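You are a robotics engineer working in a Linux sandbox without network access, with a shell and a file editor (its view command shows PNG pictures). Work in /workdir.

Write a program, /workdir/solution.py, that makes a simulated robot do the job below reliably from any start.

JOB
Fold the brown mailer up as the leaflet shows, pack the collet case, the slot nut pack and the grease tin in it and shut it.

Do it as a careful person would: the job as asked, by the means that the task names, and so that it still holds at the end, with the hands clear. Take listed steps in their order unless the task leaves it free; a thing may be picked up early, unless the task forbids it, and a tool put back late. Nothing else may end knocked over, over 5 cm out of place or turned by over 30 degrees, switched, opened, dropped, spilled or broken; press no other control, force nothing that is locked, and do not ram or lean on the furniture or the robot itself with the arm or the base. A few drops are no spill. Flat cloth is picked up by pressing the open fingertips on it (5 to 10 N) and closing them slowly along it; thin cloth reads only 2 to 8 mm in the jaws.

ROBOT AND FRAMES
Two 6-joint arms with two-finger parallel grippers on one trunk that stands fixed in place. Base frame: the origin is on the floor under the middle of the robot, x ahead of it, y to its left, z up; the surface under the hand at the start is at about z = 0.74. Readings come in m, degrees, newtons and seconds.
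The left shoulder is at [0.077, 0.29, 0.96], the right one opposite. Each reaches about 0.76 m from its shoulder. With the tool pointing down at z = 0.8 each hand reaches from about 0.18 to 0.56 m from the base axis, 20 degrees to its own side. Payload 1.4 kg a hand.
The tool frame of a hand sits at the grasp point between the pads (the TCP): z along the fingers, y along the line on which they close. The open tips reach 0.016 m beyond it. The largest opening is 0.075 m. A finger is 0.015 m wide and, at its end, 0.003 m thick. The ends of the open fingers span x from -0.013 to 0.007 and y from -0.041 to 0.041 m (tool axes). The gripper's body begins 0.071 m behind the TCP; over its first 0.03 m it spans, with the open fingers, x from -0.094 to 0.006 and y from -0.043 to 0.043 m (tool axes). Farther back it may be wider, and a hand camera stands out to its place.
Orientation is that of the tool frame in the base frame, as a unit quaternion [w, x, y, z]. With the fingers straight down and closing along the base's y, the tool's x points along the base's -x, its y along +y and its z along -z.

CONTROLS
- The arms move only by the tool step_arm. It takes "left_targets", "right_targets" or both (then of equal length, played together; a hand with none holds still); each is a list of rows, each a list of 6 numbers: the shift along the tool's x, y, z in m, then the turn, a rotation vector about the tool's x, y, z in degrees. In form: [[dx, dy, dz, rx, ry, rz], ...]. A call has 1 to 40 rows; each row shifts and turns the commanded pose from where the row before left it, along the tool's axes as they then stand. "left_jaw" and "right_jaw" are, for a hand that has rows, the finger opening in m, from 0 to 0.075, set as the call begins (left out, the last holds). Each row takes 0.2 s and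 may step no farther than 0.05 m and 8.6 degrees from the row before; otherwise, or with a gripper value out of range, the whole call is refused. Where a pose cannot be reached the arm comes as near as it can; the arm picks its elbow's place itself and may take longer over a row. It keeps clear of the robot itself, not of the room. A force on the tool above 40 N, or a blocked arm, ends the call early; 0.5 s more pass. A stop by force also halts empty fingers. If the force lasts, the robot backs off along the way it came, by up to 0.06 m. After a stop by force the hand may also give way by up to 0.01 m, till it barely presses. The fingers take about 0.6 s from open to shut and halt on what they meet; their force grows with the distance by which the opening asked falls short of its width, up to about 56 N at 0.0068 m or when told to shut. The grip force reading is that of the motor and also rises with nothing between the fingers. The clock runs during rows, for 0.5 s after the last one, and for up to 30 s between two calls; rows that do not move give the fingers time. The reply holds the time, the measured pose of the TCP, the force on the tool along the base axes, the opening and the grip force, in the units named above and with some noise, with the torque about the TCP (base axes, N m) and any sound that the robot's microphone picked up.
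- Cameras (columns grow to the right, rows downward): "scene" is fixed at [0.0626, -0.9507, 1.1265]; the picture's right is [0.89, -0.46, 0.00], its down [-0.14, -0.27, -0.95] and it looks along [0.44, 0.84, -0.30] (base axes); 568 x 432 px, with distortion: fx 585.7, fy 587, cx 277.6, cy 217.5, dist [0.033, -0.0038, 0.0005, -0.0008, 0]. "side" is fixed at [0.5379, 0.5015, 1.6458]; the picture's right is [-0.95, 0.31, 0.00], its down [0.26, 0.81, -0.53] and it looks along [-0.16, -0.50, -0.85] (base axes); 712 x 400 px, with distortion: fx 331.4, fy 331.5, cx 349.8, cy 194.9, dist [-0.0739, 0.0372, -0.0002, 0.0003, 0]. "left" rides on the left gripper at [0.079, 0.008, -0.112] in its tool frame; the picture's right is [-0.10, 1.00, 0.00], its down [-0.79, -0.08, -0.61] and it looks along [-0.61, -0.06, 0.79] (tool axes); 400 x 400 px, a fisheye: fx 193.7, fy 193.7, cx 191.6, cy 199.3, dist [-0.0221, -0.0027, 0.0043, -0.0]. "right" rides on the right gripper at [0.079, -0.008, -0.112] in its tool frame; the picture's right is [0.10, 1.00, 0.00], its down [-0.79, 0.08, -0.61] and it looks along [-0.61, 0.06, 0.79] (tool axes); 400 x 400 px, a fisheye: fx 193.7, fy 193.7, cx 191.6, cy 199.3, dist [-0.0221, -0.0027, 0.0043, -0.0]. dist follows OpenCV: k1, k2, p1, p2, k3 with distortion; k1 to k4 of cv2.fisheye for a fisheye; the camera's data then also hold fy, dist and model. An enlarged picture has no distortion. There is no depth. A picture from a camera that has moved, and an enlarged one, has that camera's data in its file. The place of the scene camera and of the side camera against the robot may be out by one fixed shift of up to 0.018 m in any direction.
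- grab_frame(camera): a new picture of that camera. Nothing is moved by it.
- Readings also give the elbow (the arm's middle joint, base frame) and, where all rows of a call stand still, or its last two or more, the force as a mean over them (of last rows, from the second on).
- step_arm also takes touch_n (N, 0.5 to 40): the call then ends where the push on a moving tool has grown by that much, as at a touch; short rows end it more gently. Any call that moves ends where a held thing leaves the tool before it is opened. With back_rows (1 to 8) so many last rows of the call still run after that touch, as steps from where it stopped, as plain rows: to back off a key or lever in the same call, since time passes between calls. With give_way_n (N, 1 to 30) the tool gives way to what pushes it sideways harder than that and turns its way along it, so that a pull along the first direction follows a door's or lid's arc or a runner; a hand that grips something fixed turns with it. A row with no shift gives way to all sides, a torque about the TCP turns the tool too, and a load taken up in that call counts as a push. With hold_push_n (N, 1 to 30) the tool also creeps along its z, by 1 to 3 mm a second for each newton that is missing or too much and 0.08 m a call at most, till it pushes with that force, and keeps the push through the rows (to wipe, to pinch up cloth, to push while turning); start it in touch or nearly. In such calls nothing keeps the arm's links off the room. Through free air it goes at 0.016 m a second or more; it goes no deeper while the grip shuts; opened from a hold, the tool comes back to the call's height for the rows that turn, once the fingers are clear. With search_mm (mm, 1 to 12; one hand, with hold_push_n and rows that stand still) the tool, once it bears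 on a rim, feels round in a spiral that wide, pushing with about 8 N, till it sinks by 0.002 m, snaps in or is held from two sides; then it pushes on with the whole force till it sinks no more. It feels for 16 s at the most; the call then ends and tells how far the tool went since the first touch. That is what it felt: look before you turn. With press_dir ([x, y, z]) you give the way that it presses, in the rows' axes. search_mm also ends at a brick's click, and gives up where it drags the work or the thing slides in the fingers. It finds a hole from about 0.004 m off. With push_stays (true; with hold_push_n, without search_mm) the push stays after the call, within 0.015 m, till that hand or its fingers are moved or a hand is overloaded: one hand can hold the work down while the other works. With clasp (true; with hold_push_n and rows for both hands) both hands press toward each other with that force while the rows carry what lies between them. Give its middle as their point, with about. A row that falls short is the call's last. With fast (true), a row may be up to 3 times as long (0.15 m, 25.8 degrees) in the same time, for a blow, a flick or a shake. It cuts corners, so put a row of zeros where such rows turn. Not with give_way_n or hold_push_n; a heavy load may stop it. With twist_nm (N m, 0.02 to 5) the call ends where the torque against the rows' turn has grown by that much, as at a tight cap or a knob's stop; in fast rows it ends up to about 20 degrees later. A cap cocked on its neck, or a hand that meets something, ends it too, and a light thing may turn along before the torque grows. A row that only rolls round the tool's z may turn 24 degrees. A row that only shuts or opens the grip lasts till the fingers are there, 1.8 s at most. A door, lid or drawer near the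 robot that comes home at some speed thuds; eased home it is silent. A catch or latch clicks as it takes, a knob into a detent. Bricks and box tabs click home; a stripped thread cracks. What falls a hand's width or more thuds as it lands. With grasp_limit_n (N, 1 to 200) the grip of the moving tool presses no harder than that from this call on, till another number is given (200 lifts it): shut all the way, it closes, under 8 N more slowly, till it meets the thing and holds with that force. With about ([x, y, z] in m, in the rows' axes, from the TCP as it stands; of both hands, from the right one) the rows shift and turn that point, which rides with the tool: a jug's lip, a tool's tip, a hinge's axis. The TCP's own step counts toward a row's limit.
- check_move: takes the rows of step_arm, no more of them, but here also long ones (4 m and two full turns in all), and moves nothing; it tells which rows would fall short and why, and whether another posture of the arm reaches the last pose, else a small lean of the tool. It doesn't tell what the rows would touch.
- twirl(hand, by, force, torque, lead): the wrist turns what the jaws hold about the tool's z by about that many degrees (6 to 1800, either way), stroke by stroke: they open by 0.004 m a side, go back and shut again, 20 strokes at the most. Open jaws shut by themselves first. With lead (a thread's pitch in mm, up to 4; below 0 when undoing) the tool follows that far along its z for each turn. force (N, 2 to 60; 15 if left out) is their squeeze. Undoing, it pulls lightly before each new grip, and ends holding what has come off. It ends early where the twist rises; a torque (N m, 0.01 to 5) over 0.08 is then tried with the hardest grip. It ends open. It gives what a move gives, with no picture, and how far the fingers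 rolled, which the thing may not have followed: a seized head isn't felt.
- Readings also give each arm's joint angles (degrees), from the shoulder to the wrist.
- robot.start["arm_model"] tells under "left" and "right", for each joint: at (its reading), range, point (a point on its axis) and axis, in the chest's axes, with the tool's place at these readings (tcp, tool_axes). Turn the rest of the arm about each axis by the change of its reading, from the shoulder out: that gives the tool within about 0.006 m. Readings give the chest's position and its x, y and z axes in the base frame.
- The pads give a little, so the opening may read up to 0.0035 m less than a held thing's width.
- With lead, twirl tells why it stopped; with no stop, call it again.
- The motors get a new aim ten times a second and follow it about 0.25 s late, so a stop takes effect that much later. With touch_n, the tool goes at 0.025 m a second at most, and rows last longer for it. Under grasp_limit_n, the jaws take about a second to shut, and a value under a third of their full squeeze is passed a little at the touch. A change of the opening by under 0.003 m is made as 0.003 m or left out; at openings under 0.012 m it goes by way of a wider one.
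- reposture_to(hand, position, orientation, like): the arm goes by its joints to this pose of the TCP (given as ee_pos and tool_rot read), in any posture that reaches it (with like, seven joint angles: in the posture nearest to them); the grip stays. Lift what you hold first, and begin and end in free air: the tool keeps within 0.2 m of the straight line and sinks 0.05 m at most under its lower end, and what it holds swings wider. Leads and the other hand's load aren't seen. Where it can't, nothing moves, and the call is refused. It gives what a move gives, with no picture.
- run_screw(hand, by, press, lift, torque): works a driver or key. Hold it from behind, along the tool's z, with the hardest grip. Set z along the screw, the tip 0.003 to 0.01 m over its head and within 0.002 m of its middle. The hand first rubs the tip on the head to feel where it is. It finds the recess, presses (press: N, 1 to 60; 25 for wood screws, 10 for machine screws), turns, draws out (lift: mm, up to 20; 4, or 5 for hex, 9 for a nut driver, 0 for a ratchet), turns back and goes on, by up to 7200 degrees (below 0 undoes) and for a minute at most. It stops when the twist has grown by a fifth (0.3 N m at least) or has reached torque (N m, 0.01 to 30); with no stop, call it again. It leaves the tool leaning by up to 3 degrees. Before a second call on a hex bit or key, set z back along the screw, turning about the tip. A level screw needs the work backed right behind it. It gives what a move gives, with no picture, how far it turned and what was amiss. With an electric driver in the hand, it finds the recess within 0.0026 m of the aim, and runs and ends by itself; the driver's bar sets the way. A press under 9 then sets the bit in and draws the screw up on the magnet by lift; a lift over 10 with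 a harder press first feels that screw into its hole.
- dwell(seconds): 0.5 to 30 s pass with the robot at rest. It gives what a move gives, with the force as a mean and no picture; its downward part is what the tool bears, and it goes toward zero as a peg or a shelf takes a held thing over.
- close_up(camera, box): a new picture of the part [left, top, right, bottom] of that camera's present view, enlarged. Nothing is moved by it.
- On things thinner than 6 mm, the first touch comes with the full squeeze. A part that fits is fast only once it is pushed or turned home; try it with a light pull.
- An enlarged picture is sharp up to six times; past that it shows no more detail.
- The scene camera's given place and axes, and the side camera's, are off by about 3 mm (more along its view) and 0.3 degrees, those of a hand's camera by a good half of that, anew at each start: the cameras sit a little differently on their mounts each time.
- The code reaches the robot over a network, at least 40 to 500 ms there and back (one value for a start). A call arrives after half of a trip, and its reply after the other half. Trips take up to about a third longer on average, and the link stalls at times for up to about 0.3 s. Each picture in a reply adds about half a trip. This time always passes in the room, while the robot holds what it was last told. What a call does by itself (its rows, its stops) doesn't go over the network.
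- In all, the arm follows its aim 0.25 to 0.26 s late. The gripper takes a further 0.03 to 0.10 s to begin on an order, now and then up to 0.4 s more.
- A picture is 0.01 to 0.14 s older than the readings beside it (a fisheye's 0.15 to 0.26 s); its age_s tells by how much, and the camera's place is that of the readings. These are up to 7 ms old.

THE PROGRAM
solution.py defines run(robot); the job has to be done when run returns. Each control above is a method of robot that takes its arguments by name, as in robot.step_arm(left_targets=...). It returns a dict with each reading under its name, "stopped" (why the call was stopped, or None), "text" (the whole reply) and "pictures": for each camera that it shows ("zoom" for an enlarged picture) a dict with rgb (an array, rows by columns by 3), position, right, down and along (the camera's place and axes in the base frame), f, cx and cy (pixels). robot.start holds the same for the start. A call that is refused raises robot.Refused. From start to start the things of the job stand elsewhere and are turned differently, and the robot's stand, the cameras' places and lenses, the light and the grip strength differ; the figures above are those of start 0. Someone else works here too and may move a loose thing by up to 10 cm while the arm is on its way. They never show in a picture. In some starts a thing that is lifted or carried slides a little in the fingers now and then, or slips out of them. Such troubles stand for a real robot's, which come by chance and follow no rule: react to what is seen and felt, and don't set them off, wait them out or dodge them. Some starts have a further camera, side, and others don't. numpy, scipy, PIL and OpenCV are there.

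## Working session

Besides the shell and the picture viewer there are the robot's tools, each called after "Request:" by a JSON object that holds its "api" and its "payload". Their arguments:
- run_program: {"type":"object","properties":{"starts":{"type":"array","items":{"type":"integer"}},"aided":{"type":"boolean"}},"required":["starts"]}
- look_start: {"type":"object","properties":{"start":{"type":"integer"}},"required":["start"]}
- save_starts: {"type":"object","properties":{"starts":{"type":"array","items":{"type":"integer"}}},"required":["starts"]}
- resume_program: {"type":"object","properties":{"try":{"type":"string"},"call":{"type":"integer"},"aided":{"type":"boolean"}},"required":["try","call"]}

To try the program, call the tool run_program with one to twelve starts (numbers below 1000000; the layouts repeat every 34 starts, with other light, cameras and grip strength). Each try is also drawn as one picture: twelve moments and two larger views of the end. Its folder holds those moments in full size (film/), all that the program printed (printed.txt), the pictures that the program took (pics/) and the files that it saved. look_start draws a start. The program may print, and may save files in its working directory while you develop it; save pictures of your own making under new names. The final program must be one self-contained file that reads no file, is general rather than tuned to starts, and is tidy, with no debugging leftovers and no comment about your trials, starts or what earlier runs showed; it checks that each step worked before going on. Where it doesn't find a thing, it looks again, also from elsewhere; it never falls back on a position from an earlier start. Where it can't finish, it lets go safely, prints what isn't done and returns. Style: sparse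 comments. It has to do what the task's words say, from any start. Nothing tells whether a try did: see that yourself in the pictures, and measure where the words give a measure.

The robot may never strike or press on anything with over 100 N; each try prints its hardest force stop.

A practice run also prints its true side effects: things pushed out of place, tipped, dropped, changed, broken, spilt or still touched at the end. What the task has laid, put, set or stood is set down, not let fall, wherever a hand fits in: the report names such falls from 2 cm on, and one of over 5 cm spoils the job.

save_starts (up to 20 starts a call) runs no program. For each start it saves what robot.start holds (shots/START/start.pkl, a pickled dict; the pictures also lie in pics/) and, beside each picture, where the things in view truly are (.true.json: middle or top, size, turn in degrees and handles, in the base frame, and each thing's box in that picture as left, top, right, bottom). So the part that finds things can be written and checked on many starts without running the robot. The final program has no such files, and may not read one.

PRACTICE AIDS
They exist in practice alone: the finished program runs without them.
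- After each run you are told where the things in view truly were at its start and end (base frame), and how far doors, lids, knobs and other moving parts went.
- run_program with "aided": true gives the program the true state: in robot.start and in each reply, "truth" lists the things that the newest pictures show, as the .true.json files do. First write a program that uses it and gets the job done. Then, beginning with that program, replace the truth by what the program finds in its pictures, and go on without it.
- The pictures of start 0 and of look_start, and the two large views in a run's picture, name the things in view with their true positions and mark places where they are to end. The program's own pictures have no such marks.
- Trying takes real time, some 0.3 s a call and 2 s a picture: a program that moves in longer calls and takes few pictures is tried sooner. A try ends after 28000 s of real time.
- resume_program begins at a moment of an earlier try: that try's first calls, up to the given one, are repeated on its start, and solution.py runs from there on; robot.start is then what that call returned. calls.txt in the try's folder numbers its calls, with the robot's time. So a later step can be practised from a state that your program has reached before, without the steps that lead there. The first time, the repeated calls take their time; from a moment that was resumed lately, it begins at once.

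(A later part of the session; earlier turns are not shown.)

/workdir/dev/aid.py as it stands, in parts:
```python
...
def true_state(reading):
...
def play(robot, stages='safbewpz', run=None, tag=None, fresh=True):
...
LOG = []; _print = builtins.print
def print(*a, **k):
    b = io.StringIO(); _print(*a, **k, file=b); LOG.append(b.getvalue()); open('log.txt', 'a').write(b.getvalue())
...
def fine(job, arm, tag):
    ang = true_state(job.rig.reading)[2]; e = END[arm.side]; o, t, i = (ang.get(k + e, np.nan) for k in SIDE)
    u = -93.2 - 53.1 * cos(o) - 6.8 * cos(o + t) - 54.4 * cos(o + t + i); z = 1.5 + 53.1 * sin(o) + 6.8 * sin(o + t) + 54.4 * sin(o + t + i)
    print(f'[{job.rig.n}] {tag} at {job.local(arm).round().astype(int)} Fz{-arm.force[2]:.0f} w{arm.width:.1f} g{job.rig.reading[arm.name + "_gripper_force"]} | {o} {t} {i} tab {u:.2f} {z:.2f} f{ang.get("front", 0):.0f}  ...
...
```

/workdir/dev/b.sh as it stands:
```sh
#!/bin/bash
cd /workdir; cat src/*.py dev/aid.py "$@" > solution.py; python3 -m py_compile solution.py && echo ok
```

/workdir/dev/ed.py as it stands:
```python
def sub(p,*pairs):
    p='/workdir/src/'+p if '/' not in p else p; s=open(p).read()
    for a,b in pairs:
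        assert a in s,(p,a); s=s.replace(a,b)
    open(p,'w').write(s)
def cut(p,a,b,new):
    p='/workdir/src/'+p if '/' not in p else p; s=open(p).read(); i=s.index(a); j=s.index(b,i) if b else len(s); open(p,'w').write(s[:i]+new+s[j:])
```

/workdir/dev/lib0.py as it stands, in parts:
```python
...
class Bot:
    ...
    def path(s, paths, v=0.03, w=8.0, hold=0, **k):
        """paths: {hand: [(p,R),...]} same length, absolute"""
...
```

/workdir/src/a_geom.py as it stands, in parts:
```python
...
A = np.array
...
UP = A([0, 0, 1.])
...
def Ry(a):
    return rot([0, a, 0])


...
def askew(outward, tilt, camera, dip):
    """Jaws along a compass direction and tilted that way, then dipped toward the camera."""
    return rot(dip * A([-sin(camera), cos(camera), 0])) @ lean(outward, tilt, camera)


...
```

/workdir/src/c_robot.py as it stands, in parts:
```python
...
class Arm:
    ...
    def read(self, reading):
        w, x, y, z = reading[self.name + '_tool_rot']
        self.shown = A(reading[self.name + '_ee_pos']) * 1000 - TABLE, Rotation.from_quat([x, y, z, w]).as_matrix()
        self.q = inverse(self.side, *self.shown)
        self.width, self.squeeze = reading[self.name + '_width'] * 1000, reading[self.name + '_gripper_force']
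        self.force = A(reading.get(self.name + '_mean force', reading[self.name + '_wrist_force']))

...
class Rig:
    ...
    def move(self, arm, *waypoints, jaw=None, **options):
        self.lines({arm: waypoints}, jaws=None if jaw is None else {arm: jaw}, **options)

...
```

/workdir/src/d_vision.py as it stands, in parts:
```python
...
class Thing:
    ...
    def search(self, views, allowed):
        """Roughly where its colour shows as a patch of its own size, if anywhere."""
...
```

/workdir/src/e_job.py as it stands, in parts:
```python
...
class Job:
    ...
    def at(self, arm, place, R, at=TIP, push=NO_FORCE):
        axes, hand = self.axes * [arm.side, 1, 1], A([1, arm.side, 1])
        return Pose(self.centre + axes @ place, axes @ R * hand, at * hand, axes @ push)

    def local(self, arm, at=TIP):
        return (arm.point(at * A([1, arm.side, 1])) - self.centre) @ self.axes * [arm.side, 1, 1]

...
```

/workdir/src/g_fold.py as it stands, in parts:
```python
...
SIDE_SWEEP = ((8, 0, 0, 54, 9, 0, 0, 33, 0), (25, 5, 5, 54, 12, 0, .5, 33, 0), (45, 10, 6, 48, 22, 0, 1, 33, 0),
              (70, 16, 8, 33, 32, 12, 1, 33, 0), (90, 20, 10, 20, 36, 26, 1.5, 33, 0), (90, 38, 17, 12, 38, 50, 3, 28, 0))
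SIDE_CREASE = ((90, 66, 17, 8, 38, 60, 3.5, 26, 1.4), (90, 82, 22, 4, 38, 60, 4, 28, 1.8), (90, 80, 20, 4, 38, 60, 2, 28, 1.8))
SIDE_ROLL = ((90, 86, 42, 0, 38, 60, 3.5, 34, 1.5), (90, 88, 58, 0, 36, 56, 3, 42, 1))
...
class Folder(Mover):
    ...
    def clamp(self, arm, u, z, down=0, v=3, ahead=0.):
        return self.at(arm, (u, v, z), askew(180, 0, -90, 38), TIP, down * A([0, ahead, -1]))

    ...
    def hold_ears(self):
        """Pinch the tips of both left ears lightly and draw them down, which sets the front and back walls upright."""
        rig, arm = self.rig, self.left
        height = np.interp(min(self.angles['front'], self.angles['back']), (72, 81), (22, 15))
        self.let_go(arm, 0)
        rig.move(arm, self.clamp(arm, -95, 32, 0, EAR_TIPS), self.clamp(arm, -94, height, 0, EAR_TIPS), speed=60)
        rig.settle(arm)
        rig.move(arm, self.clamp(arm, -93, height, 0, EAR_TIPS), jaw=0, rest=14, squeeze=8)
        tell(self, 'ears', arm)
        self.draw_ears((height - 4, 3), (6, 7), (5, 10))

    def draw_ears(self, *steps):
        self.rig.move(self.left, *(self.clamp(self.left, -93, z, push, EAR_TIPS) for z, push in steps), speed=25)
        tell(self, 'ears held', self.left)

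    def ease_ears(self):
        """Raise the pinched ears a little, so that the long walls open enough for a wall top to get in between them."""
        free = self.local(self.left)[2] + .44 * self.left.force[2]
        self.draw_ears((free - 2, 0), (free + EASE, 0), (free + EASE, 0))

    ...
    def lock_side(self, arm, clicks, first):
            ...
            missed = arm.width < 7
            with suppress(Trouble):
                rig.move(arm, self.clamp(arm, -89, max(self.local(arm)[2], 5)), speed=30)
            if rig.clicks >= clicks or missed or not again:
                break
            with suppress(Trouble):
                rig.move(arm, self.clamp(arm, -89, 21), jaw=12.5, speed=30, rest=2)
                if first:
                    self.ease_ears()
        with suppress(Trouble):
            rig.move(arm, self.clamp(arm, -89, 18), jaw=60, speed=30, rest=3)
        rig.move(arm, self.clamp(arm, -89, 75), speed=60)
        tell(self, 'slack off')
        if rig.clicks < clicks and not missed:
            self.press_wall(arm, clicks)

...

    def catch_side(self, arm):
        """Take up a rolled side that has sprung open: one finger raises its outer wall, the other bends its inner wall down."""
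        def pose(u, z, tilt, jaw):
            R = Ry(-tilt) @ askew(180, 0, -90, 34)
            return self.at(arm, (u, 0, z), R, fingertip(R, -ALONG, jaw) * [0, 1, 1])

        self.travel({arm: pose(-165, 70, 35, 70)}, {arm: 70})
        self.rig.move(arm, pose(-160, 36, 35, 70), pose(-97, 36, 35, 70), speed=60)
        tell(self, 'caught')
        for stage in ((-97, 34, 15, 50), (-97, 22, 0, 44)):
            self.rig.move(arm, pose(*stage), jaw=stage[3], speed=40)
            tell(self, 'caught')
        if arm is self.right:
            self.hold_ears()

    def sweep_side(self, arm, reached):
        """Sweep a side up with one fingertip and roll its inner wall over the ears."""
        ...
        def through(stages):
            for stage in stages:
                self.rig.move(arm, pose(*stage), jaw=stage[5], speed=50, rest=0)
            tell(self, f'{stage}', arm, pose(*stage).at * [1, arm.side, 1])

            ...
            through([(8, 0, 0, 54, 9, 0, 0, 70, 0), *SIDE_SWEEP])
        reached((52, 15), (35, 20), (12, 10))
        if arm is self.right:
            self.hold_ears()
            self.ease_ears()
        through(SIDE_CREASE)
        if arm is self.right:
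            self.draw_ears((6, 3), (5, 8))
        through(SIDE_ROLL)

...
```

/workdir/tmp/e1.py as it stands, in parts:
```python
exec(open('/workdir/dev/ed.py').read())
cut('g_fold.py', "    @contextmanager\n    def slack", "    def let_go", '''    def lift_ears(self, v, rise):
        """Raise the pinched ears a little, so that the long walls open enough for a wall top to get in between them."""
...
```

```bash
cd /workdir; python3 - <<'E'
import sys; sys.path.insert(0,'dev')
from ed import *
cut('g_fold.py',"        tell(self, 'slack off')\n        if rig.clicks < clicks and not missed:",'    def catch_side','\n')
sub('g_fold.py',("""        if arm is self.right:
            self.draw_ears((6, 3), (5, 8))
        through(SIDE_ROLL)""","        through(SIDE_ROLL)"),
("""            self.hold_ears()
            self.ease_ears()
""","""            self.hold_ears()
"""),
("self.draw_ears((height - 4, 3), (6, 7), (5, 10))\n","self.draw_ears((height - 4, 3), (6, 7), (5, 10))\n        self.ease_ears(EASE)\n"),
("def ease_ears(self):","def ease_ears(self, rise):"),("(free + EASE, 0), (free + EASE, 0)","(free + rise, 0), (free + rise, 0)"),
("                    self.ease_ears()","                    self.ease_ears(3)"),
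("SIDE_CREASE = ((90, 66, 17, 8, 38, 60, 3.5, 26, 1.4), (90, 82, 22, 4, 38, 60, 4, 28, 1.8), (90, 80, 20, 4, 38, 60, 2, 28, 1.8))",
 "SIDE_CREASE = ((90, 66, 17, 8, 38, 60, 4.5, 17, 1.4), (90, 82, 22, 4, 38, 60, 6, 18, 1.8), (90, 80, 20, 4, 38, 60, 3, 18, 1.8))"),
("(90, 38, 17, 12, 38, 50, 3, 28, 0))","(90, 38, 17, 12, 38, 50, 3, 20, 0))"))
E
cat > dev/x6.py <<'E'
def run(robot):
    global tell, EAR_TIPS, EASE
    EAR_TIPS, EASE = 0, 5
    t0 = tell
    def tell(job, tag='', arm=None, *a):
        if tag[:4] in ('shut', 'slid', 'slac', 'ears', 'ease', 'caug') or tag[:3] == '(90':
            ang = true_state(job.rig.reading)[2]; fine(job, job.right, f"{tag[:13]} F{ang.get('front', 0):.1f} B{ang.get('back', 0):.1f} Lz{job.local(job.left)[2]:.1f}")
        if tag == 'out': sys.exit()
    play(robot, 'w', '113_start124', 'e', False); _print(re.sub(' +', ' ', ''.join(l for l in LOG if not re.search('eased|slid (14|18|26)', l))))
E
dev/b.sh dev/x6.py
```

```text
ok
```

Request:
{"api": "resume_program", "payload": {"try": "113_start124", "call": 198, "aided": true}}

```text
start 124: the program ran to its end; ended at 592 s after 72 calls; force stops 0; side effects: none; picture: runs/128_start124/film.png
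truly, at the start (base frame, m): brown mailer middle [0.352, 0.064, 0.741], turned -93.0 degrees; collet case middle [0.297, -0.332, 0.75], turned 36.0 degrees; brown mailer inside top [0.356, 0.064, 0.743], turned -93.0 degrees; slot nut pack middle [0.28, -0.157, 0.751], turned -6.0 degrees; grease tin middle [0.47, 0.344, 0.749], turned 100.0 degrees; brown mailer left front ear middle [0.278, 0.181, 0.741], turned to -0.0 degrees (shut 90.0, open 0.0); brown mailer left outer wall middle [0.357, 0.184, 0.741], turned to -0.0 degrees (shut 90.0, open 0.0); brown mailer front wall middle [0.272, 0.068, 0.741], turned to 0.0 degrees (shut 90.0, open 0.0); brown mailer left wall top middle [0.358, 0.214, 0.741], turned to 0.0 degrees (shut 90.0, open 0.0); brown mailer left inner wall middle [0.36, 0.243, 0.741], turned to 0.0 degrees (shut 90.0, open 0.0); brown mailer left back ear middle [0.436, 0.174, 0.741], turned to 0.0 degrees (shut 90.0, open 0.0); brown mailer back wall middle [0.432, 0.061, 0.741], turned to -0.0 degrees (shut 90.0, open 0.0); brown mailer right inner wall middle [0.344, -0.115, 0.741], turned to 0.0 degrees (shut 90.0, open 0.0); brown mailer right wall top middle [0.345, -0.085, 0.741], turned to 0.0 degrees (shut 90.0, open 0.0); brown mailer right outer wall middle [0.347, -0.055, 0.741], turned to -0.0 degrees (shut 90.0, open 0.0); brown mailer right front ear middle [0.268, -0.045, 0.741], turned to -0.0 degrees (shut 90.0, open 0.0)
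truly, at the end (base frame, m): brown mailer middle [0.369, 0.094, 0.741], turned -93.0 degrees; collet case middle [0.297, -0.332, 0.75], turned 36.0 degrees; brown mailer inside top [0.373, 0.094, 0.743], turned -93.0 degrees; slot nut pack middle [0.263, -0.212, 0.751], turned 70.0 degrees; grease tin middle [0.528, 0.363, 0.749], turned 99.0 degrees; brown mailer right inner wall middle [0.365, -0.007, 0.799], turned to 70.2 degrees (shut 90.0, open 0.0); brown mailer right wall top middle [0.364, -0.031, 0.787], turned to 38.8 degrees (shut 90.0, open 0.0); brown mailer right back ear middle [0.402, -0.001, 0.771], turned to 79.5 degrees (shut 90.0, open 0.0); brown mailer right outer wall middle [0.364, -0.015, 0.763], turned to 52.0 degrees (shut 90.0, open 0.0); brown mailer right lid wing middle [0.441, -0.01, 0.846], turned to 1.0 degrees (shut 90.0, open 0.0); brown mailer right front ear middle [0.329, 0.004, 0.771], turned to 83.8 degrees (shut 90.0, open 0.0); brown mailer left front ear middle [0.338, 0.188, 0.771], turned to 84.8 degrees (shut 90.0, open 0.0); brown mailer left lid wing middle [0.449, 0.192, 0.846], turned to 4.2 degrees (shut 90.0, open 0.0); brown mailer left back ear middle [0.411, 0.188, 0.771], turned to 77.5 degrees (shut 90.0, open 0.0); brown mailer lid middle [0.445, 0.091, 0.845], turned to 0.3 degrees (shut 90.0, open 0.0); brown mailer back wall middle [0.429, 0.092, 0.768], turned to 77.7 degrees (shut 90.0, open 0.0)
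truly, parts that move: brown mailer left front ear turns from 90 (shut) to 0 (open) degrees: -0 at the start, -0 to 89.7 on the way, 84.8 at the end; brown mailer left outer wall turns from 90 (shut) to 0 (open) degrees: -0 at the start, -0 to 1.3 on the way, 0.8 at the end; brown mailer front wall turns from 90 (shut) to 0 (open) degrees: 0 at the start, 0 to 89 on the way, 81.5 at the end; brown mailer left wall top turns from 90 (shut) to 0 (open) degrees: 0 at the start, -0.1 to 0.2 on the way, 0.2 at the end; brown mailer left inner wall turns from 90 (shut) to 0 (open) degrees: 0 at the start, -0.2 to 0 on the way, 0 at the end; brown mailer left back ear turns from 90 (shut) to 0 (open) degrees: 0 at the start, 0 to 77.9 on the way, 77.5 at the end; brown mailer back wall turns from 90 (shut) to 0 (open) degrees: -0 at the start, -0 to 80.7 on the way, 77.7 at the end; brown mailer right inner wall turns from 90 (shut) to 0 (open) degrees: 0 at the start, 0 to 119.3 on the way, 70.2 at the end
[263] slid 14 F81.5 B81.4 Lz23.4 at [-92   0  11] Fz-11 w9.1 g10.4 | 90.4 62.3 117.3 tab -86.79 3.32 f82 b81
[264] slid 18 F81.5 B81.4 Lz23.3 at [-91   0   6] Fz-13 w9.5 g10.6 | 90.4 63.1 116.6 tab -86.84 3.23 f82 b81
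too many stops

[221] (90, 38, 17, F82.5 B77.3 Lz2.7 at [-88 -2 74] Fz-3 w50.0 g0.2 | 90.5 40.9 15.0 tab -42.93 89.80 f83 b77
[229] ears F82.5 B77.3 Lz18.7 at [-89 -2 73] Fz-2 w50.0 g0.1 | 90.5 41.8 13.7 tab -43.06 90.05 f83 b77
[230] ears held F92.9 B77.3 Lz8.1 at [-89 -2 73] Fz-2 w49.7 g0.0 | 90.5 41.9 13.2 tab -43.27 90.35 f93 b77
[231] ears held F93.4 B75.0 Lz18.1 at [-89 -2 73] Fz-3 w50.0 g0.2 | 90.4 45.8 12.8 tab -41.29 87.32 f93 b75
[234] (90, 80, 20, F91.1 B78.0 Lz17.6 at [-90 -4 53] Fz-2 w59.8 g0.2 | 87.1 74.8 29.2 tab -36.04 46.17 f91 b78
[236] (90, 88, 58, F89.0 B79.1 Lz17.7 at [-87 -3 23] Fz-2 w56.0 g0.5 | 87.9 68.3 78.3 tab -57.33 13.02 f89 b79
[238] shut 25.0 F86.1 B77.9 Lz17.9 at [-86 3 21] Fz1 w8.8 g25.0 | 90.0 65.2 114.2 tab -86.46 3.06 f86 b78
[247] slid 10 F85.0 B79.6 Lz19.1 at [-88 2 19] Fz-6 w8.8 g13.1 | 90.1 65.6 114.2 tab -86.81 3.00 f85 b80
[252] ears held F82.8 B80.8 Lz23.5 at [-90 1 16] Fz1 w12.3 g1.2 | 89.9 63.3 113.3 tab -83.90 3.37 f83 b81
[253] shut 23.5 F82.8 B80.8 Lz23.5 at [-90 2 17] Fz-0 w8.8 g23.5 | 90.2 64.3 115.5 tab -86.88 3.13 f83 b81
[262] slid 10 F81.5 B79.0 Lz23.6 at [-91 1 15] Fz-4 w9.1 g9.1 | 90.4 62.2 117.5 tab -86.89 3.33 f82 b79
too many stops
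```

```bash
cd /workdir; cat > dev/x6.py <<'E'
def run(robot):
    global tell
    def tell(job, tag='', arm=None, *a):
        if tag[:4] in ('shut', 'slid', 'slac', 'ears', 'ease', 'caug', 'wrin') or tag[:3] == '(90':
            ang = true_state(job.rig.reading)[2]; R = job.axes.T @ job.right.pose()[1]
            fine(job, job.right, f"{tag[:13]} T{np.degrees(np.arcsin(R[2, 1])):.0f} t{true_state(job.rig.reading)[3].get('brown mailer', {}).get('tilt')} F{ang.get('front', 0):.1f} B{ang.get('back', 0):.1f}")
        if tag == 'out': sys.exit()
    def lock_side(self, arm, clicks, first):
        rig = self.rig
        def pose(tilt, down=0): return self.at(arm, (-89, -2, 26), Ry(tilt) @ askew(180, 0, -90, 38), A([0, 0, 7.]), -down * UP)
        rig.move(arm, self.clamp(arm, -80, 18), jaw=34, speed=30, rest=2)
        for start, jaw in ((0, 4), (-8, 6), (-8, 0)):
            rig.move(arm, pose(start), jaw=14, speed=30, rest=2)
            rig.move(arm, pose(start), jaw=jaw, speed=30, rest=4); tell(self, 'shut')
            for tilt in range(start, 25, 4):
                if rig.clicks < clicks:
                    with suppress(Trouble): rig.move(arm, pose(tilt, 12), speed=15)
                    tell(self, f'wring {tilt}')
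            rig.move(arm, pose(0), speed=30); tell(self, 'wring back')
            if rig.clicks >= clicks: break
        rig.move(arm, self.clamp(arm, -89, 18), jaw=60, speed=30, rest=3)
    Folder.lock_side = lock_side; Folder.hold_ears = lambda s: 0
    play(robot, 'w', '113_start124', 'e', False); _print(re.sub(' +', ' ', ''.join(l for l in LOG if not re.search('eased|slid (14|18|26)', l))))
E
dev/b.sh dev/x6.py
```

```text
ok
```

Request:
{"api": "resume_program", "payload": {"try": "113_start124", "call": 198, "aided": true}}

```text
start 124: the program ran to its end; ended at 577 s after 68 calls; force stops 0; side effects: mailer right inner is still touched; picture: runs/129_start124/film.png
truly, at the start (base frame, m): brown mailer middle [0.352, 0.064, 0.741], turned -93.0 degrees; collet case middle [0.297, -0.332, 0.75], turned 36.0 degrees; brown mailer inside top [0.356, 0.064, 0.743], turned -93.0 degrees; slot nut pack middle [0.28, -0.157, 0.751], turned -6.0 degrees; grease tin middle [0.47, 0.344, 0.749], turned 100.0 degrees; brown mailer left front ear middle [0.278, 0.181, 0.741], turned to -0.0 degrees (shut 90.0, open 0.0); brown mailer left outer wall middle [0.357, 0.184, 0.741], turned to -0.0 degrees (shut 90.0, open 0.0); brown mailer front wall middle [0.272, 0.068, 0.741], turned to 0.0 degrees (shut 90.0, open 0.0); brown mailer left wall top middle [0.358, 0.214, 0.741], turned to 0.0 degrees (shut 90.0, open 0.0); brown mailer left inner wall middle [0.36, 0.243, 0.741], turned to 0.0 degrees (shut 90.0, open 0.0); brown mailer left back ear middle [0.436, 0.174, 0.741], turned to 0.0 degrees (shut 90.0, open 0.0); brown mailer back wall middle [0.432, 0.061, 0.741], turned to -0.0 degrees (shut 90.0, open 0.0); brown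 mailer right inner wall middle [0.344, -0.115, 0.741], turned to 0.0 degrees (shut 90.0, open 0.0); brown mailer right wall top middle [0.345, -0.085, 0.741], turned to 0.0 degrees (shut 90.0, open 0.0); brown mailer right outer wall middle [0.347, -0.055, 0.741], turned to -0.0 degrees (shut 90.0, open 0.0); brown mailer right front ear middle [0.268, -0.045, 0.741], turned to -0.0 degrees (shut 90.0, open 0.0)
truly, at the end (base frame, m): brown mailer middle [0.378, 0.096, 0.741], turned -88.0 degrees; collet case middle [0.297, -0.332, 0.75], turned 36.0 degrees; brown mailer inside top [0.382, 0.097, 0.743], turned -88.0 degrees; slot nut pack middle [0.263, -0.212, 0.751], turned 70.0 degrees; grease tin middle [0.528, 0.363, 0.749], turned 99.0 degrees; brown mailer right outer wall middle [0.381, 0.002, 0.768], turned to 86.7 degrees (shut 90.0, open 0.0); brown mailer right inner wall middle [0.381, 0.021, 0.778], turned to 90.8 degrees (shut 90.0, open 0.0); brown mailer right front ear middle [0.347, 0.005, 0.769], turned to 88.8 degrees (shut 90.0, open 0.0); brown mailer right wall top middle [0.381, 0.003, 0.797], turned to 54.6 degrees (shut 90.0, open 0.0); brown mailer right back ear middle [0.415, 0.007, 0.769], turned to 88.8 degrees (shut 90.0, open 0.0); brown mailer left front ear middle [0.342, 0.187, 0.769], turned to 86.3 degrees (shut 90.0, open 0.0); brown mailer left lid wing middle [0.44, 0.2, 0.847], turned to 4.3 degrees (shut 90.0, open 0.0); brown mailer left back ear middle [0.41, 0.192, 0.769], turned to 77.8 degrees (shut 90.0, open 0.0); brown mailer front wall middle [0.321, 0.095, 0.768], turned to 82.9 degrees (shut 90.0, open 0.0); brown mailer left outer wall middle [0.375, 0.216, 0.742], turned to 0.0 degrees (shut 90.0, open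 0.0); brown mailer right lid wing middle [0.448, -0.003, 0.847], turned to 1.0 degrees (shut 90.0, open 0.0)
truly, parts that move: brown mailer left front ear turns from 90 (shut) to 0 (open) degrees: -0 at the start, -0 to 86.5 on the way, 86.3 at the end; brown mailer left outer wall turns from 90 (shut) to 0 (open) degrees: -0 at the start, -0.4 to 0.7 on the way, 0 at the end; brown mailer front wall turns from 90 (shut) to 0 (open) degrees: 0 at the start, 0 to 83.5 on the way, 82.9 at the end; brown mailer left wall top turns from 90 (shut) to 0 (open) degrees: 0 at the start, -0.1 to 0.4 on the way, 0.4 at the end; brown mailer left inner wall turns from 90 (shut) to 0 (open) degrees: 0 at the start, -0.2 to 0 on the way, -0 at the end; brown mailer left back ear turns from 90 (shut) to 0 (open) degrees: 0 at the start, 0 to 77.9 on the way, 77.8 at the end; brown mailer back wall turns from 90 (shut) to 0 (open) degrees: -0 at the start, -0 to 79.9 on the way, 79.8 at the end; brown mailer right inner wall turns from 90 (shut) to 0 (open) degrees: 0 at the start, 0 to 120.4 on the way, 90.8 at the end
 leant on something, up to 6 N
[238] wring back T2 t0 F82.5 B82.0 at [-90 3 18] Fz3 w8.8 g31.0 | 90.4 59.0 120.4 tab -86.79 3.66 f82 b82
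[240] shut T10 t0 F82.5 B82.0 at [-88 2 19] Fz0 w13.3 g41.2 | 89.8 59.9 114.6 tab -82.11 3.90 f82 b82
[241] wring -8 T9 t0 F82.5 B82.0 at [-89 -1 17] Fz-11 w12.9 g40.3 | 89.8 60.4 114.4 tab -82.37 3.82 f82 b82
[242] wring -4 T4 t0 F82.5 B82.0 at [-91 0 17] Fz-9 w10.1 g28.0 | 90.1 64.4 115.0 tab -86.50 3.13 f82 b82
[243] wring 0 T1 t0 F82.5 B82.0 at [-91 0 16] Fz-12 w8.8 g22.8 | 90.1 65.3 114.5 tab -86.83 3.03 f82 b82
[244] wring 4 T-1 t0 F82.5 B82.0 at [-90 -1 16] Fz-12 w8.8 g21.6 | 90.5 65.6 114.2 tab -86.80 2.95 f82 b82
[245] wring 8 T-4 t0 F82.6 B82.0 at [-90 -1 16] Fz-13 w9.8 g26.6 | 90.5 66.7 113.2 tab -86.85 2.83 f83 b82
[246] wring 12 T-7 t0 F82.6 B82.0 at [-91 -1 16] Fz-14 w11.5 g35.0 | 90.5 69.9 110.1 tab -86.81 2.48 f83 b82
[247] wring 16 T-10 t0 F82.6 B81.9 at [-91 -1 16] Fz-14 w12.9 g51.5 | 90.5 71.6 108.6 tab -86.93 2.29 f83 b82
[248] wring 20 T-14 t0 F82.7 B82.5 at [-92 -1 16] Fz-14 w15.4 g51.6 | 90.5 73.8 106.5 tab -86.95 2.04 f83 b83
 [249] text: the right forearm leant on something, up to 5 N
[249] wring 24 T-17 t0 F82.7 B82.5 at [-92 -1 16] Fz-14 w17.8 g52.2 | 90.5 75.0 105.4 tab -87.01 1.91 f83 b83
[250] wring back T2 t0 F82.7 B82.5 at [-90 1 17] Fz-0 w8.8 g26.5 | 90.4 59.5 119.9 tab -86.76 3.61 f83 b83
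[252] shut T10 t0 F82.7 B82.5 at [-88 1 19] Fz-0 w13.3 g48.3 | 89.8 60.8 113.9 tab -82.25 3.79 f83 b83
[253] wring -8 T9 t0 F82.7 B82.5 at [-89 -2 16] Fz-8 w12.9 g47.3 | 89.8 61.7 113.4 tab -82.57 3.66 f83 b83
[254] wring -4 T4 t0 F82.7 B82.5 at [-92 -1 16] Fz-11 w9.5 g46.3 | 89.9 68.8 111.2 tab -86.86 2.67 f83 b83
[255] wring 0 T1 t0 F82.7 B82.5 at [-91 -1 15] Fz-11 w8.8 g42.3 | 89.9 69.7 110.4 tab -86.92 2.57 f83 b83
[256] wring 4 T-1 t0 F82.7 B82.5 at [-90 -2 15] Fz-12 w8.8 g40.5 | 90.5 70.2 109.9 tab -86.89 2.45 f83 b83
[257] wring 8 T-3 t0 F82.7 B82.5 at [-90 -2 15] Fz-13 w9.1 g43.2 | 90.5 71.7 108.4 tab -86.83 2.28 f83 b83
[258] wring 12 T-6 t0 F82.7 B82.5 at [-91 -1 15] Fz-12 w10.9 g52.1 | 90.5 74.9 105.4 tab -86.92 1.92 f83 b83
[259] wring 16 T-10 t0 F82.8 B82.5 at [-92 -1 16] Fz-14 w12.9 g51.9 | 90.5 78.2 102.2 tab -86.92 1.54 f83 b83
 [260] text: heard: click, click
[260] wring 20 T-14 t1 F82.9 B82.5 at [-92 -2 17] Fz-14 w15.4 g52.3 | 90.6 79.6 100.9 tab -86.99 1.36 f83 b83
[261] wring back T1 t0 F82.9 B83.1 at [-90 1 17] Fz2 w8.4 g48.1 | 90.4 59.4 120.0 tab -86.76 3.62 f83 b83
too many stops
```

```bash
cd /workdir; sed 's/  */ /g' runs/129_start124/log.txt | cut -c1-130 | head -16
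```

```text
[222] (90, 38, 17, T14 t0 F82.5 B77.3 at [-87 -2 73] Fz-2 w50.0 g0.8 | 90.5 40.8 16.8 tab -42.06 88.45 f83 b77
[225] (90, 80, 20, T5 t0 F82.5 B77.9 at [-91 -3 53] Fz-2 w59.8 g0.1 | 83.9 73.5 30.0 tab -38.62 49.91 f83 b78
[227] (90, 88, 58, T0 t0 F82.5 B79.0 at [-89 -1 23] Fz-2 w56.0 g0.6 | 87.8 66.9 77.9 tab -56.05 14.25 f82 b79
[230] shut T-0 t0 F82.5 B80.8 at [-90 3 19] Fz0 w8.4 g38.7 | 90.4 62.1 117.6 tab -86.89 3.34 f82 b81
[231] wring 0 T-0 t0 F82.5 B81.4 at [-90 1 17] Fz-10 w8.4 g38.9 | 90.4 61.8 117.9 tab -86.91 3.37 f82 b81
[232] wring 4 T-3 t0 F82.5 B81.4 at [-90 1 17] Fz-14 w9.1 g33.5 | 90.5 63.2 116.5 tab -86.83 3.21 f82 b81
[233] wring 8 T-6 t0 F82.5 B81.4 at [-90 1 17] Fz-14 w10.1 g52.2 | 90.5 65.6 114.3 tab -86.90 2.95 f82 b81
[234] wring 12 T-9 t0 F82.5 B81.9 at [-91 1 16] Fz-15 w12.6 g52.2 | 90.5 68.2 111.8 tab -86.88 2.67 f82 b82
[235] wring 16 T-13 t0 F82.6 B81.9 at [-91 0 16] Fz-13 w15.0 g52.4 | 90.5 69.6 110.5 tab -86.91 2.52 f83 b82
[236] wring 20 T-16 t0 F82.6 B81.9 at [-92 0 16] Fz-15 w17.1 g52.2 | 90.5 70.7 109.4 tab -86.87 2.39 f83 b82
 [237] text: the right forearm leant on something, up to 8 N
[237] wring 24 T-17 t0 F82.6 B81.9 at [-92 1 17] Fz-14 w17.5 g52.0 | 90.5 70.9 109.3 tab -86.96 2.37 f83 b82
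 [238] text: the right forearm leant on something, up to 6 N
[238] wring back T2 t0 F82.5 B82.0 at [-90 3 18] Fz3 w8.8 g31.0 | 90.4 59.0 120.4 tab -86.79 3.66 f82 b82
[240] shut T10 t0 F82.5 B82.0 at [-88 2 19] Fz0 w13.3 g41.2 | 89.8 59.9 114.6 tab -82.11 3.90 f82 b82
[241] wring -8 T9 t0 F82.5 B82.0 at [-89 -1 17] Fz-11 w12.9 g40.3 | 89.8 60.4 114.4 tab -82.37 3.82 f82 b82
```

```bash
cd /workdir; python3 - <<'E'
s=open('dev/x6.py').read()
i=s.index("        def pose(tilt"); j=s.index("        rig.move(arm, self.clamp(arm, -89, 18), jaw=60")
s=s[:i]+'''        def pose(tilt, down=0): return self.at(arm, (-89, -2, z), Ry(tilt) @ askew(180, 0, -90, 38), A([0, 0, 7.]), -down * UP)
        rig.move(arm, self.clamp(arm, -80, 18), jaw=34, speed=30, rest=2)
        for z, start, push in ((26, -8, 22), (42, -8, 12), (42, -8, 22), (34, -8, 20), (26, 0, 22), (26, -8, 12)):
            print('=====', z, start, push); clicks = rig.clicks + 2
            rig.move(arm, pose(start), jaw=16, speed=30, rest=2)
            rig.move(arm, pose(start), jaw=0, speed=30, rest=4)
            with suppress(Trouble): rig.move(arm, pose(start, push), speed=15)
            for tilt in (0, 7, 12, 16):
                if rig.clicks < clicks:
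                    with suppress(Trouble): rig.move(arm, pose(tilt, push), speed=15)
                    tell(self, f'wring {tilt}')
            rig.move(arm, pose(16), pose(0), speed=30); tell(self, 'wring back')
        sys.exit()
'''+s[j:]
open('dev/x6.py','w').write(s)
E
dev/b.sh dev/x6.py
```

```text
ok
```

Request:
{"api": "resume_program", "payload": {"try": "113_start124", "call": 198, "aided": true}}

```text
start 124: the program ran to its end; ended at 536 s after 49 calls; force stops 0; side effects: none; picture: runs/130_start124/film.png
truly, at the start (base frame, m): brown mailer middle [0.352, 0.064, 0.741], turned -93.0 degrees; collet case middle [0.297, -0.332, 0.75], turned 36.0 degrees; brown mailer inside top [0.356, 0.064, 0.743], turned -93.0 degrees; slot nut pack middle [0.28, -0.157, 0.751], turned -6.0 degrees; grease tin middle [0.47, 0.344, 0.749], turned 100.0 degrees; brown mailer left front ear middle [0.278, 0.181, 0.741], turned to -0.0 degrees (shut 90.0, open 0.0); brown mailer left outer wall middle [0.357, 0.184, 0.741], turned to -0.0 degrees (shut 90.0, open 0.0); brown mailer front wall middle [0.272, 0.068, 0.741], turned to 0.0 degrees (shut 90.0, open 0.0); brown mailer left wall top middle [0.358, 0.214, 0.741], turned to 0.0 degrees (shut 90.0, open 0.0); brown mailer left inner wall middle [0.36, 0.243, 0.741], turned to 0.0 degrees (shut 90.0, open 0.0); brown mailer left back ear middle [0.436, 0.174, 0.741], turned to 0.0 degrees (shut 90.0, open 0.0); brown mailer back wall middle [0.432, 0.061, 0.741], turned to -0.0 degrees (shut 90.0, open 0.0); brown mailer right inner wall middle [0.344, -0.115, 0.741], turned to 0.0 degrees (shut 90.0, open 0.0); brown mailer right wall top middle [0.345, -0.085, 0.741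], turned to 0.0 degrees (shut 90.0, open 0.0); brown mailer right outer wall middle [0.347, -0.055, 0.741], turned to -0.0 degrees (shut 90.0, open 0.0); brown mailer right front ear middle [0.268, -0.045, 0.741], turned to -0.0 degrees (shut 90.0, open 0.0)
truly, at the end (base frame, m): brown mailer middle [0.37, 0.09, 0.794], turned -89.0 degrees; collet case middle [0.297, -0.332, 0.75], turned 36.0 degrees; brown mailer inside top [0.372, 0.09, 0.791], turned -89.0 degrees; slot nut pack middle [0.263, -0.212, 0.751], turned 70.0 degrees; grease tin middle [0.528, 0.363, 0.749], turned 99.0 degrees; brown mailer right front ear middle [0.39, -0.002, 0.834], turned to 83.8 degrees (shut 90.0, open 0.0); brown mailer right wall top middle [0.415, -0.036, 0.805], turned to 39.3 degrees (shut 90.0, open 0.0); brown mailer left inner wall middle [0.369, 0.269, 0.795], turned to 0.7 degrees (shut 90.0, open 0.0); brown mailer right inner wall middle [0.43, -0.013, 0.809], turned to 60.4 degrees (shut 90.0, open 0.0); brown mailer right outer wall middle [0.392, -0.02, 0.799], turned to 50.4 degrees (shut 90.0, open 0.0); brown mailer left front ear middle [0.387, 0.182, 0.834], turned to 86.2 degrees (shut 90.0, open 0.0); brown mailer left wall top middle [0.368, 0.24, 0.794], turned to 0.9 degrees (shut 90.0, open 0.0); brown mailer left outer wall middle [0.368, 0.21, 0.794], turned to 1.1 degrees (shut 90.0, open 0.0); brown mailer left back ear middle [0.406, 0.186, 0.765], turned to 77.6 degrees (shut 90.0, open 0.0); brown mailer front wall middle [0.381, 0.091, 0.856], turned to 82.0 degrees (shut 90.0, open 0.0); brown mailer right lid wing middle [0.491, -0.009, 0.742], turned to 1.0 degrees (shut 90.0, open 0.0)
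truly, parts that move: brown mailer left front ear turns from 90 (shut) to 0 (open) degrees: -0 at the start, -0 to 86.5 on the way, 86.2 at the end; brown mailer left outer wall turns from 90 (shut) to 0 (open) degrees: -0 at the start, -0 to 1.7 on the way, 1.1 at the end; brown mailer front wall turns from 90 (shut) to 0 (open) degrees: 0 at the start, 0 to 83.5 on the way, 82 at the end; brown mailer left wall top turns from 90 (shut) to 0 (open) degrees: 0 at the start, -0.1 to 0.9 on the way, 0.9 at the end; brown mailer left inner wall turns from 90 (shut) to 0 (open) degrees: 0 at the start, -0.2 to 0.7 on the way, 0.7 at the end; brown mailer left back ear turns from 90 (shut) to 0 (open) degrees: 0 at the start, 0 to 77.9 on the way, 77.6 at the end; brown mailer back wall turns from 90 (shut) to 0 (open) degrees: -0 at the start, -0 to 80.8 on the way, 80.7 at the end; brown mailer right inner wall turns from 90 (shut) to 0 (open) degrees: 0 at the start, 0 to 106.5 on the way, 60.4 at the end
  [229] stopped: stopped in row 5 (right hand): the held thing left the tool; the commanded pose is now the measured one
rolling a side wall in: stopped in row 5 (right hand): the held thing left the tool; the commanded pose is now the measured one
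FAILED Trouble('the mailer does not look as it should') [('fold_sides', 1705), ('attempt', 946), ('g', 1989), ('inspect', 912)]

[222] (90, 38, 17, T14 t0 F82.5 B77.3 at [-87 -2 74] Fz-3 w50.0 g0.5 | 90.5 42.3 14.9 tab -42.13 88.66 f83 b77
[225] (90, 80, 20, T5 t0 F82.5 B78.5 at [-91 -2 54] Fz-1 w59.8 g0.1 | 84.1 76.0 25.5 tab -38.12 51.32 f83 b78
[227] (90, 88, 58, T0 t0 F82.5 B79.6 at [-89 -2 22] Fz-2 w56.0 g0.6 | 87.9 69.0 76.3 tab -56.30 13.67 f82 b80
===== 26 -8 22
 [229] stopped: stopped in row 5 (right hand): the held thing left the tool; the commanded pose is now the measured one
rolling a side wall in: stopped in row 5 (right hand): the held thing left the tool; the commanded pose is now the measured one
FAILED Trouble('the mailer does not look as it should') [('fold_sides', 1705), ('attempt', 946), ('g', 1989), ('inspect', 912)]
```

```bash
cd /workdir; sed 's/  */ /g' runs/130_start124/log.txt | cut -c1-130 | head -34
```

```text
[222] (90, 38, 17, T14 t0 F82.5 B77.3 at [-87 -2 74] Fz-3 w50.0 g0.5 | 90.5 42.3 14.9 tab -42.13 88.66 f83 b77
[225] (90, 80, 20, T5 t0 F82.5 B78.5 at [-91 -2 54] Fz-1 w59.8 g0.1 | 84.1 76.0 25.5 tab -38.12 51.32 f83 b78
[227] (90, 88, 58, T0 t0 F82.5 B79.6 at [-89 -2 22] Fz-2 w56.0 g0.6 | 87.9 69.0 76.3 tab -56.30 13.67 f82 b80
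===== 26 -8 22
 [229] stopped: stopped in row 5 (right hand): the held thing left the tool; the commanded pose is now the measured one
rolling a side wall in: stopped in row 5 (right hand): the held thing left the tool; the commanded pose is now the measured one
FAILED Trouble('the mailer does not look as it should') [('fold_sides', 1705), ('attempt', 946), ('g', 1989), ('inspect', 912)]
```

```bash
cd /workdir; sed -i 's/^            rig.move(arm, pose(start), jaw=\(16\|0\)/            with suppress(Trouble): rig.move(arm, pose(start), jaw=\1/; s/^            rig.move(arm, pose(16), pose(0), speed=30); tell/            with suppress(Trouble): rig.move(arm, pose(16), pose(0), speed=30)\n            tell/' dev/x6.py; sed -i 's/; _print(re.sub.*$/; _print("DONE")/' dev/x6.py; dev/b.sh dev/x6.py
```

```text
ok
```

Request:
{"api": "resume_program", "payload": {"try": "113_start124", "call": 198, "aided": true}}

```text
start 124: the program ran to its end; ended at 616 s after 77 calls; force stops 0; side effects: mailer right side is still touched; mailer right inner is still touched; mailer left side is still touched; picture: runs/131_start124/film.png
truly, at the start (base frame, m): brown mailer middle [0.352, 0.064, 0.741], turned -93.0 degrees; collet case middle [0.297, -0.332, 0.75], turned 36.0 degrees; brown mailer inside top [0.356, 0.064, 0.743], turned -93.0 degrees; slot nut pack middle [0.28, -0.157, 0.751], turned -6.0 degrees; grease tin middle [0.47, 0.344, 0.749], turned 100.0 degrees; brown mailer left front ear middle [0.278, 0.181, 0.741], turned to -0.0 degrees (shut 90.0, open 0.0); brown mailer left outer wall middle [0.357, 0.184, 0.741], turned to -0.0 degrees (shut 90.0, open 0.0); brown mailer front wall middle [0.272, 0.068, 0.741],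 turned to 0.0 degrees (shut 90.0, open 0.0); brown mailer left wall top middle [0.358, 0.214, 0.741], turned to 0.0 degrees (shut 90.0, open 0.0); brown mailer left inner wall middle [0.36, 0.243, 0.741], turned to 0.0 degrees (shut 90.0, open 0.0); brown mailer left back ear middle [0.436, 0.174, 0.741], turned to 0.0 degrees (shut 90.0, open 0.0); brown mailer back wall middle [0.432, 0.061, 0.741], turned to -0.0 degrees (shut 90.0, open 0.0); brown mailer right inner wall middle [0.344, -0.115, 0.741], turned to 0.0 degrees (shut 90.0, open 0.0); brown mailer right wall top middle [0.345, -0.085, 0.741], turned to 0.0 degrees (shut 90.0, open 0.0); brown mailer right outer wall middle [0.347, -0.055, 0.741], turned to -0.0 degrees (shut 90.0, open 0.0); brown mailer right front ear middle [0.268, -0.045, 0.741], turned to -0.0 degrees (shut 90.0, open 0.0)
truly, at the end (base frame, m): brown mailer middle [0.394, 0.11, 0.744], turned -88.0 degrees; collet case middle [0.297, -0.332, 0.75], turned 36.0 degrees; brown mailer inside top [0.398, 0.11, 0.745], turned -88.0 degrees; slot nut pack middle [0.263, -0.212, 0.751], turned 70.0 degrees; grease tin middle [0.528, 0.363, 0.749], turned 99.0 degrees; brown mailer right wall top middle [0.396, 0.019, 0.797], turned to 57.7 degrees (shut 90.0, open 0.0); brown mailer left front ear middle [0.357, 0.2, 0.773], turned to 85.9 degrees (shut 90.0, open 0.0); brown mailer right inner wall middle [0.396, 0.022, 0.773], turned to 120.6 degrees (shut 90.0, open 0.0); brown mailer right outer wall middle [0.397, 0.016, 0.769], turned to 90.5 degrees (shut 90.0, open 0.0); brown mailer right front ear middle [0.363, 0.018, 0.77], turned to 89.9 degrees (shut 90.0, open 0.0); brown mailer left outer wall middle [0.391, 0.229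, 0.744], turned to -3.8 degrees (shut 90.0, open 0.0); brown mailer right back ear middle [0.43, 0.02, 0.77], turned to 89.9 degrees (shut 90.0, open 0.0); brown mailer left back ear middle [0.426, 0.205, 0.773], turned to 77.4 degrees (shut 90.0, open 0.0); brown mailer left wall top middle [0.39, 0.259, 0.742], turned to 1.2 degrees (shut 90.0, open 0.0); brown mailer front wall middle [0.337, 0.107, 0.769], turned to 82.6 degrees (shut 90.0, open 0.0); brown mailer right lid wing middle [0.463, 0.008, 0.848], turned to 1.0 degrees (shut 90.0, open 0.0)
truly, parts that move: brown mailer left front ear turns from 90 (shut) to 0 (open) degrees: -0 at the start, -0 to 86.5 on the way, 85.9 at the end; brown mailer left outer wall turns from 90 (shut) to 0 (open) degrees: -0 at the start, -8.9 to 6 on the way, -3.8 at the end; brown mailer front wall turns from 90 (shut) to 0 (open) degrees: 0 at the start, 0 to 83.5 on the way, 82.6 at the end; brown mailer left wall top turns from 90 (shut) to 0 (open) degrees: 0 at the start, -0.1 to 2.8 on the way, 1.2 at the end; brown mailer left inner wall turns from 90 (shut) to 0 (open) degrees: 0 at the start, -0.2 to 2.3 on the way, 1.1 at the end; brown mailer left back ear turns from 90 (shut) to 0 (open) degrees: 0 at the start, 0 to 77.9 on the way, 77.4 at the end; brown mailer back wall turns from 90 (shut) to 0 (open) degrees: -0 at the start, -0 to 79.9 on the way, 79.7 at the end; brown mailer right inner wall turns from 90 (shut) to 0 (open) degrees: 0 at the start, 0 to 121.1 on the way, 120.6 at the end
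[274] wring 16 T-12 t0 F82.5 B82.5 at [-85  11  35] Fz-17 w11.5 g52.0 | 90.5 76.7 103.6 tab -86.87 1.71 f82 b83
[275] wring back T3 t1 F82.6 B83.1 at [-79  15  38] Fz-3 w8.4 g41.8 | 90.5 57.7 120.6 tab -85.82 3.79 f83 b83
too many stops

DONE
```

```bash
cd /workdir; sed 's/  */ /g; s/ f[0-9]* b[0-9]*$//' runs/131_start124/log.txt | cut -c1-130 | head -50
```

```text
[221] (90, 38, 17, T14 t0 F82.5 B77.3 at [-89 -2 73] Fz-2 w50.0 g0.8 | 90.5 40.5 16.4 tab -42.45 89.04
[224] (90, 80, 20, T6 t0 F82.5 B78.5 at [-90 -2 54] Fz-0 w59.8 g0.4 | 85.3 75.4 23.7 tab -36.89 52.50
[226] (90, 88, 58, T0 t0 F82.5 B79.0 at [-89 -2 22] Fz-2 w56.0 g0.5 | 87.9 66.9 78.1 tab -56.18 14.07
===== 26 -8 22
 [228] stopped: stopped in row 5 (right hand): the held thing left the tool; the commanded pose is now the measured one
[231] wring 0 T-1 t0 F82.5 B82.0 at [-92 -2 14] Fz-23 w8.8 g36.8 | 90.3 66.2 113.7 tab -86.88 2.91
[232] wring 7 T-5 t0 F82.5 B82.0 at [-92 -2 14] Fz-24 w9.8 g43.0 | 90.5 69.2 110.8 tab -86.83 2.56
[233] wring 12 T-9 t0 F82.5 B82.0 at [-93 -2 14] Fz-25 w12.3 g51.9 | 90.5 71.6 108.6 tab -86.93 2.29
[234] wring 16 T-13 t0 F82.6 B82.0 at [-93 -1 14] Fz-25 w14.7 g52.3 | 90.5 74.2 106.1 tab -86.94 2.00
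[235] wring back T0 t1 F82.6 B83.1 at [-89 3 19] Fz-0 w8.0 g51.8 | 90.5 58.4 121.1 tab -86.91 3.71
===== 42 -8 12
[239] wring 0 T-2 t1 F82.6 B81.4 at [-109 -10 20] Fz-8 w8.8 g47.5 | 90.5 63.2 116.6 tab -86.93 3.21
[240] wring 7 T-4 t1 F82.6 B81.9 at [-91 -2 21] Fz-7 w9.1 g48.4 | 90.5 64.1 115.7 tab -86.88 3.12
[241] wring 12 T-8 t2 F82.6 B82.4 at [-86 0 26] Fz-10 w9.8 g51.7 | 90.5 65.9 114.0 tab -86.89 2.92
[242] wring 16 T-10 t4 F82.7 B82.4 at [-84 0 31] Fz-10 w10.9 g51.9 | 90.5 68.8 111.2 tab -86.85 2.60
 [243] text: right hand short: row 4 (row 4: the arm would meet the other arm; short by 0.003 m and 1.0 degrees) / the right forea
[243] wring back T-11 t6 F82.6 B82.8 at [-80 4 39] Fz-9 w10.1 g51.8 | 90.5 66.7 113.3 tab -86.94 2.84
===== 42 -8 22
[247] wring 0 T-3 t0 F82.6 B82.0 at [-109 -11 23] Fz-22 w9.1 g37.0 | 90.5 64.8 115.0 tab -86.84 3.04
[248] wring 7 T-8 t0 F82.6 B82.0 at [-108 -10 23] Fz-20 w11.2 g49.8 | 90.5 70.5 109.6 tab -86.88 2.41
[249] wring 12 T-13 t0 F82.7 B82.0 at [-108 -10 22] Fz-20 w13.6 g52.4 | 90.5 73.4 106.9 tab -86.96 2.09
[250] wring 16 T-16 t0 F82.7 B82.5 at [-109 -10 22] Fz-20 w15.7 g52.0 | 90.5 74.9 105.5 tab -87.01 1.92
 [251] text: right hand short: row 4 (row 4: the arm would meet the other arm; short by 0.012 m and 2.0 degrees)
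[251] wring back T-14 t4 F82.7 B84.6 at [-88 1 37] Fz-8 w12.6 g51.9 | 90.5 62.0 117.7 tab -86.89 3.34
===== 34 -8 20
 [252] text: the right forearm leant on something, up to 4 N
[255] wring 0 T-2 t0 F82.5 B81.4 at [-100 -2 28] Fz-20 w8.4 g44.8 | 90.5 64.5 115.3 tab -86.86 3.07
[256] wring 7 T-6 t0 F82.5 B82.0 at [-99 -2 28] Fz-20 w10.1 g52.2 | 90.5 69.2 110.9 tab -86.93 2.56
[257] wring 12 T-11 t0 F82.5 B82.0 at [-99 -1 28] Fz-19 w11.9 g51.9 | 90.5 71.9 108.3 tab -86.92 2.26
[258] wring 16 T-15 t0 F82.5 B82.0 at [-99 -1 27] Fz-20 w14.0 g52.1 | 90.5 74.9 105.4 tab -86.92 1.92
 [259] text: right hand short: row 4 (row 4: the arm would meet the other arm; short by 0.019 m and 3.0 degrees)
[259] wring back T-15 t2 F82.7 B83.6 at [-89 5 35] Fz-8 w12.9 g52.0 | 90.5 70.4 109.8 tab -86.98 2.43
===== 26 0 22
[263] wring 0 T0 t1 F82.7 B81.4 at [-89 8 32] Fz-17 w8.0 g51.6 | 90.3 63.6 116.2 tab -86.91 3.19
[264] wring 7 T-6 t0 F82.7 B81.9 at [-88 8 32] Fz-22 w9.5 g51.8 | 90.5 69.5 110.5 tab -86.82 2.53
[265] wring 12 T-10 t0 F82.8 B81.9 at [-87 8 31] Fz-22 w11.2 g52.1 | 90.5 72.6 107.6 tab -86.89 2.18
[266] wring 16 T-13 t0 F82.8 B82.5 at [-87 9 31] Fz-21 w12.6 g51.8 | 90.5 75.6 104.7 tab -86.90 1.84
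 [267] text: right hand short: row 4 (row 4: the arm would meet the other arm; short by 0.017 m and 3.0 degrees)
[267] wring back T-13 t0 F82.8 B82.5 at [-86 10 35] Fz-7 w12.6 g52.0 | 90.5 75.5 104.9 tab -86.99 1.85
===== 26 -8 12
[271] wring 0 T1 t0 F82.4 B82.0 at [-86 11 36] Fz-15 w8.4 g42.2 | 90.1 66.1 113.7 tab -86.79 2.94
[272] wring 7 T-4 t0 F82.4 B82.0 at [-85 11 36] Fz-18 w9.1 g46.3 | 90.5 70.1 110.0 tab -86.89 2.46
[273] wring 12 T-9 t0 F82.4 B82.0 at [-85 11 35] Fz-17 w10.5 g51.7 | 90.5 74.6 105.7 tab -86.92 1.95
[274] wring 16 T-12 t0 F82.5 B82.5 at [-85 11 35] Fz-17 w11.5 g52.0 | 90.5 76.7 103.6 tab -86.87 1.71
[275] wring back T3 t1 F82.6 B83.1 at [-79 15 38] Fz-3 w8.4 g41.8 | 90.5 57.7 120.6 tab -85.82 3.79
too many stops
```

```bash
cd /workdir; python3 - <<'E'
s=open('dev/x6.py').read()
i=s.index("        for z, start, push"); j=s.index("        sys.exit()\n",i)
s=s[:i]+'''        for z, start, push in ((28, -24, 14), (28, -8, 14), (28, -8, 14), (28, -8, 14)):
            print('=====', z, start, push)
            with suppress(Trouble): rig.move(arm, pose(start), jaw=30, speed=30, rest=2)
            tell(self, 'wring open')
            with suppress(Trouble): rig.move(arm, pose(start, 5), jaw=0, speed=30, rest=4)
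            for tilt in (-24, -16, -8, 0, 6, 12):
                if rig.clicks < clicks and tilt >= start:
                    with suppress(Trouble): rig.move(arm, pose(tilt, push), speed=15)
                    tell(self, f'wring {tilt}')
            with suppress(Trouble): rig.move(arm, pose(12, 4), jaw=22, speed=30, rest=2)
            if rig.clicks >= clicks: break
'''+s[j:]
open('dev/x6.py','w').write(s)
E
dev/b.sh dev/x6.py
```

```text
ok
```

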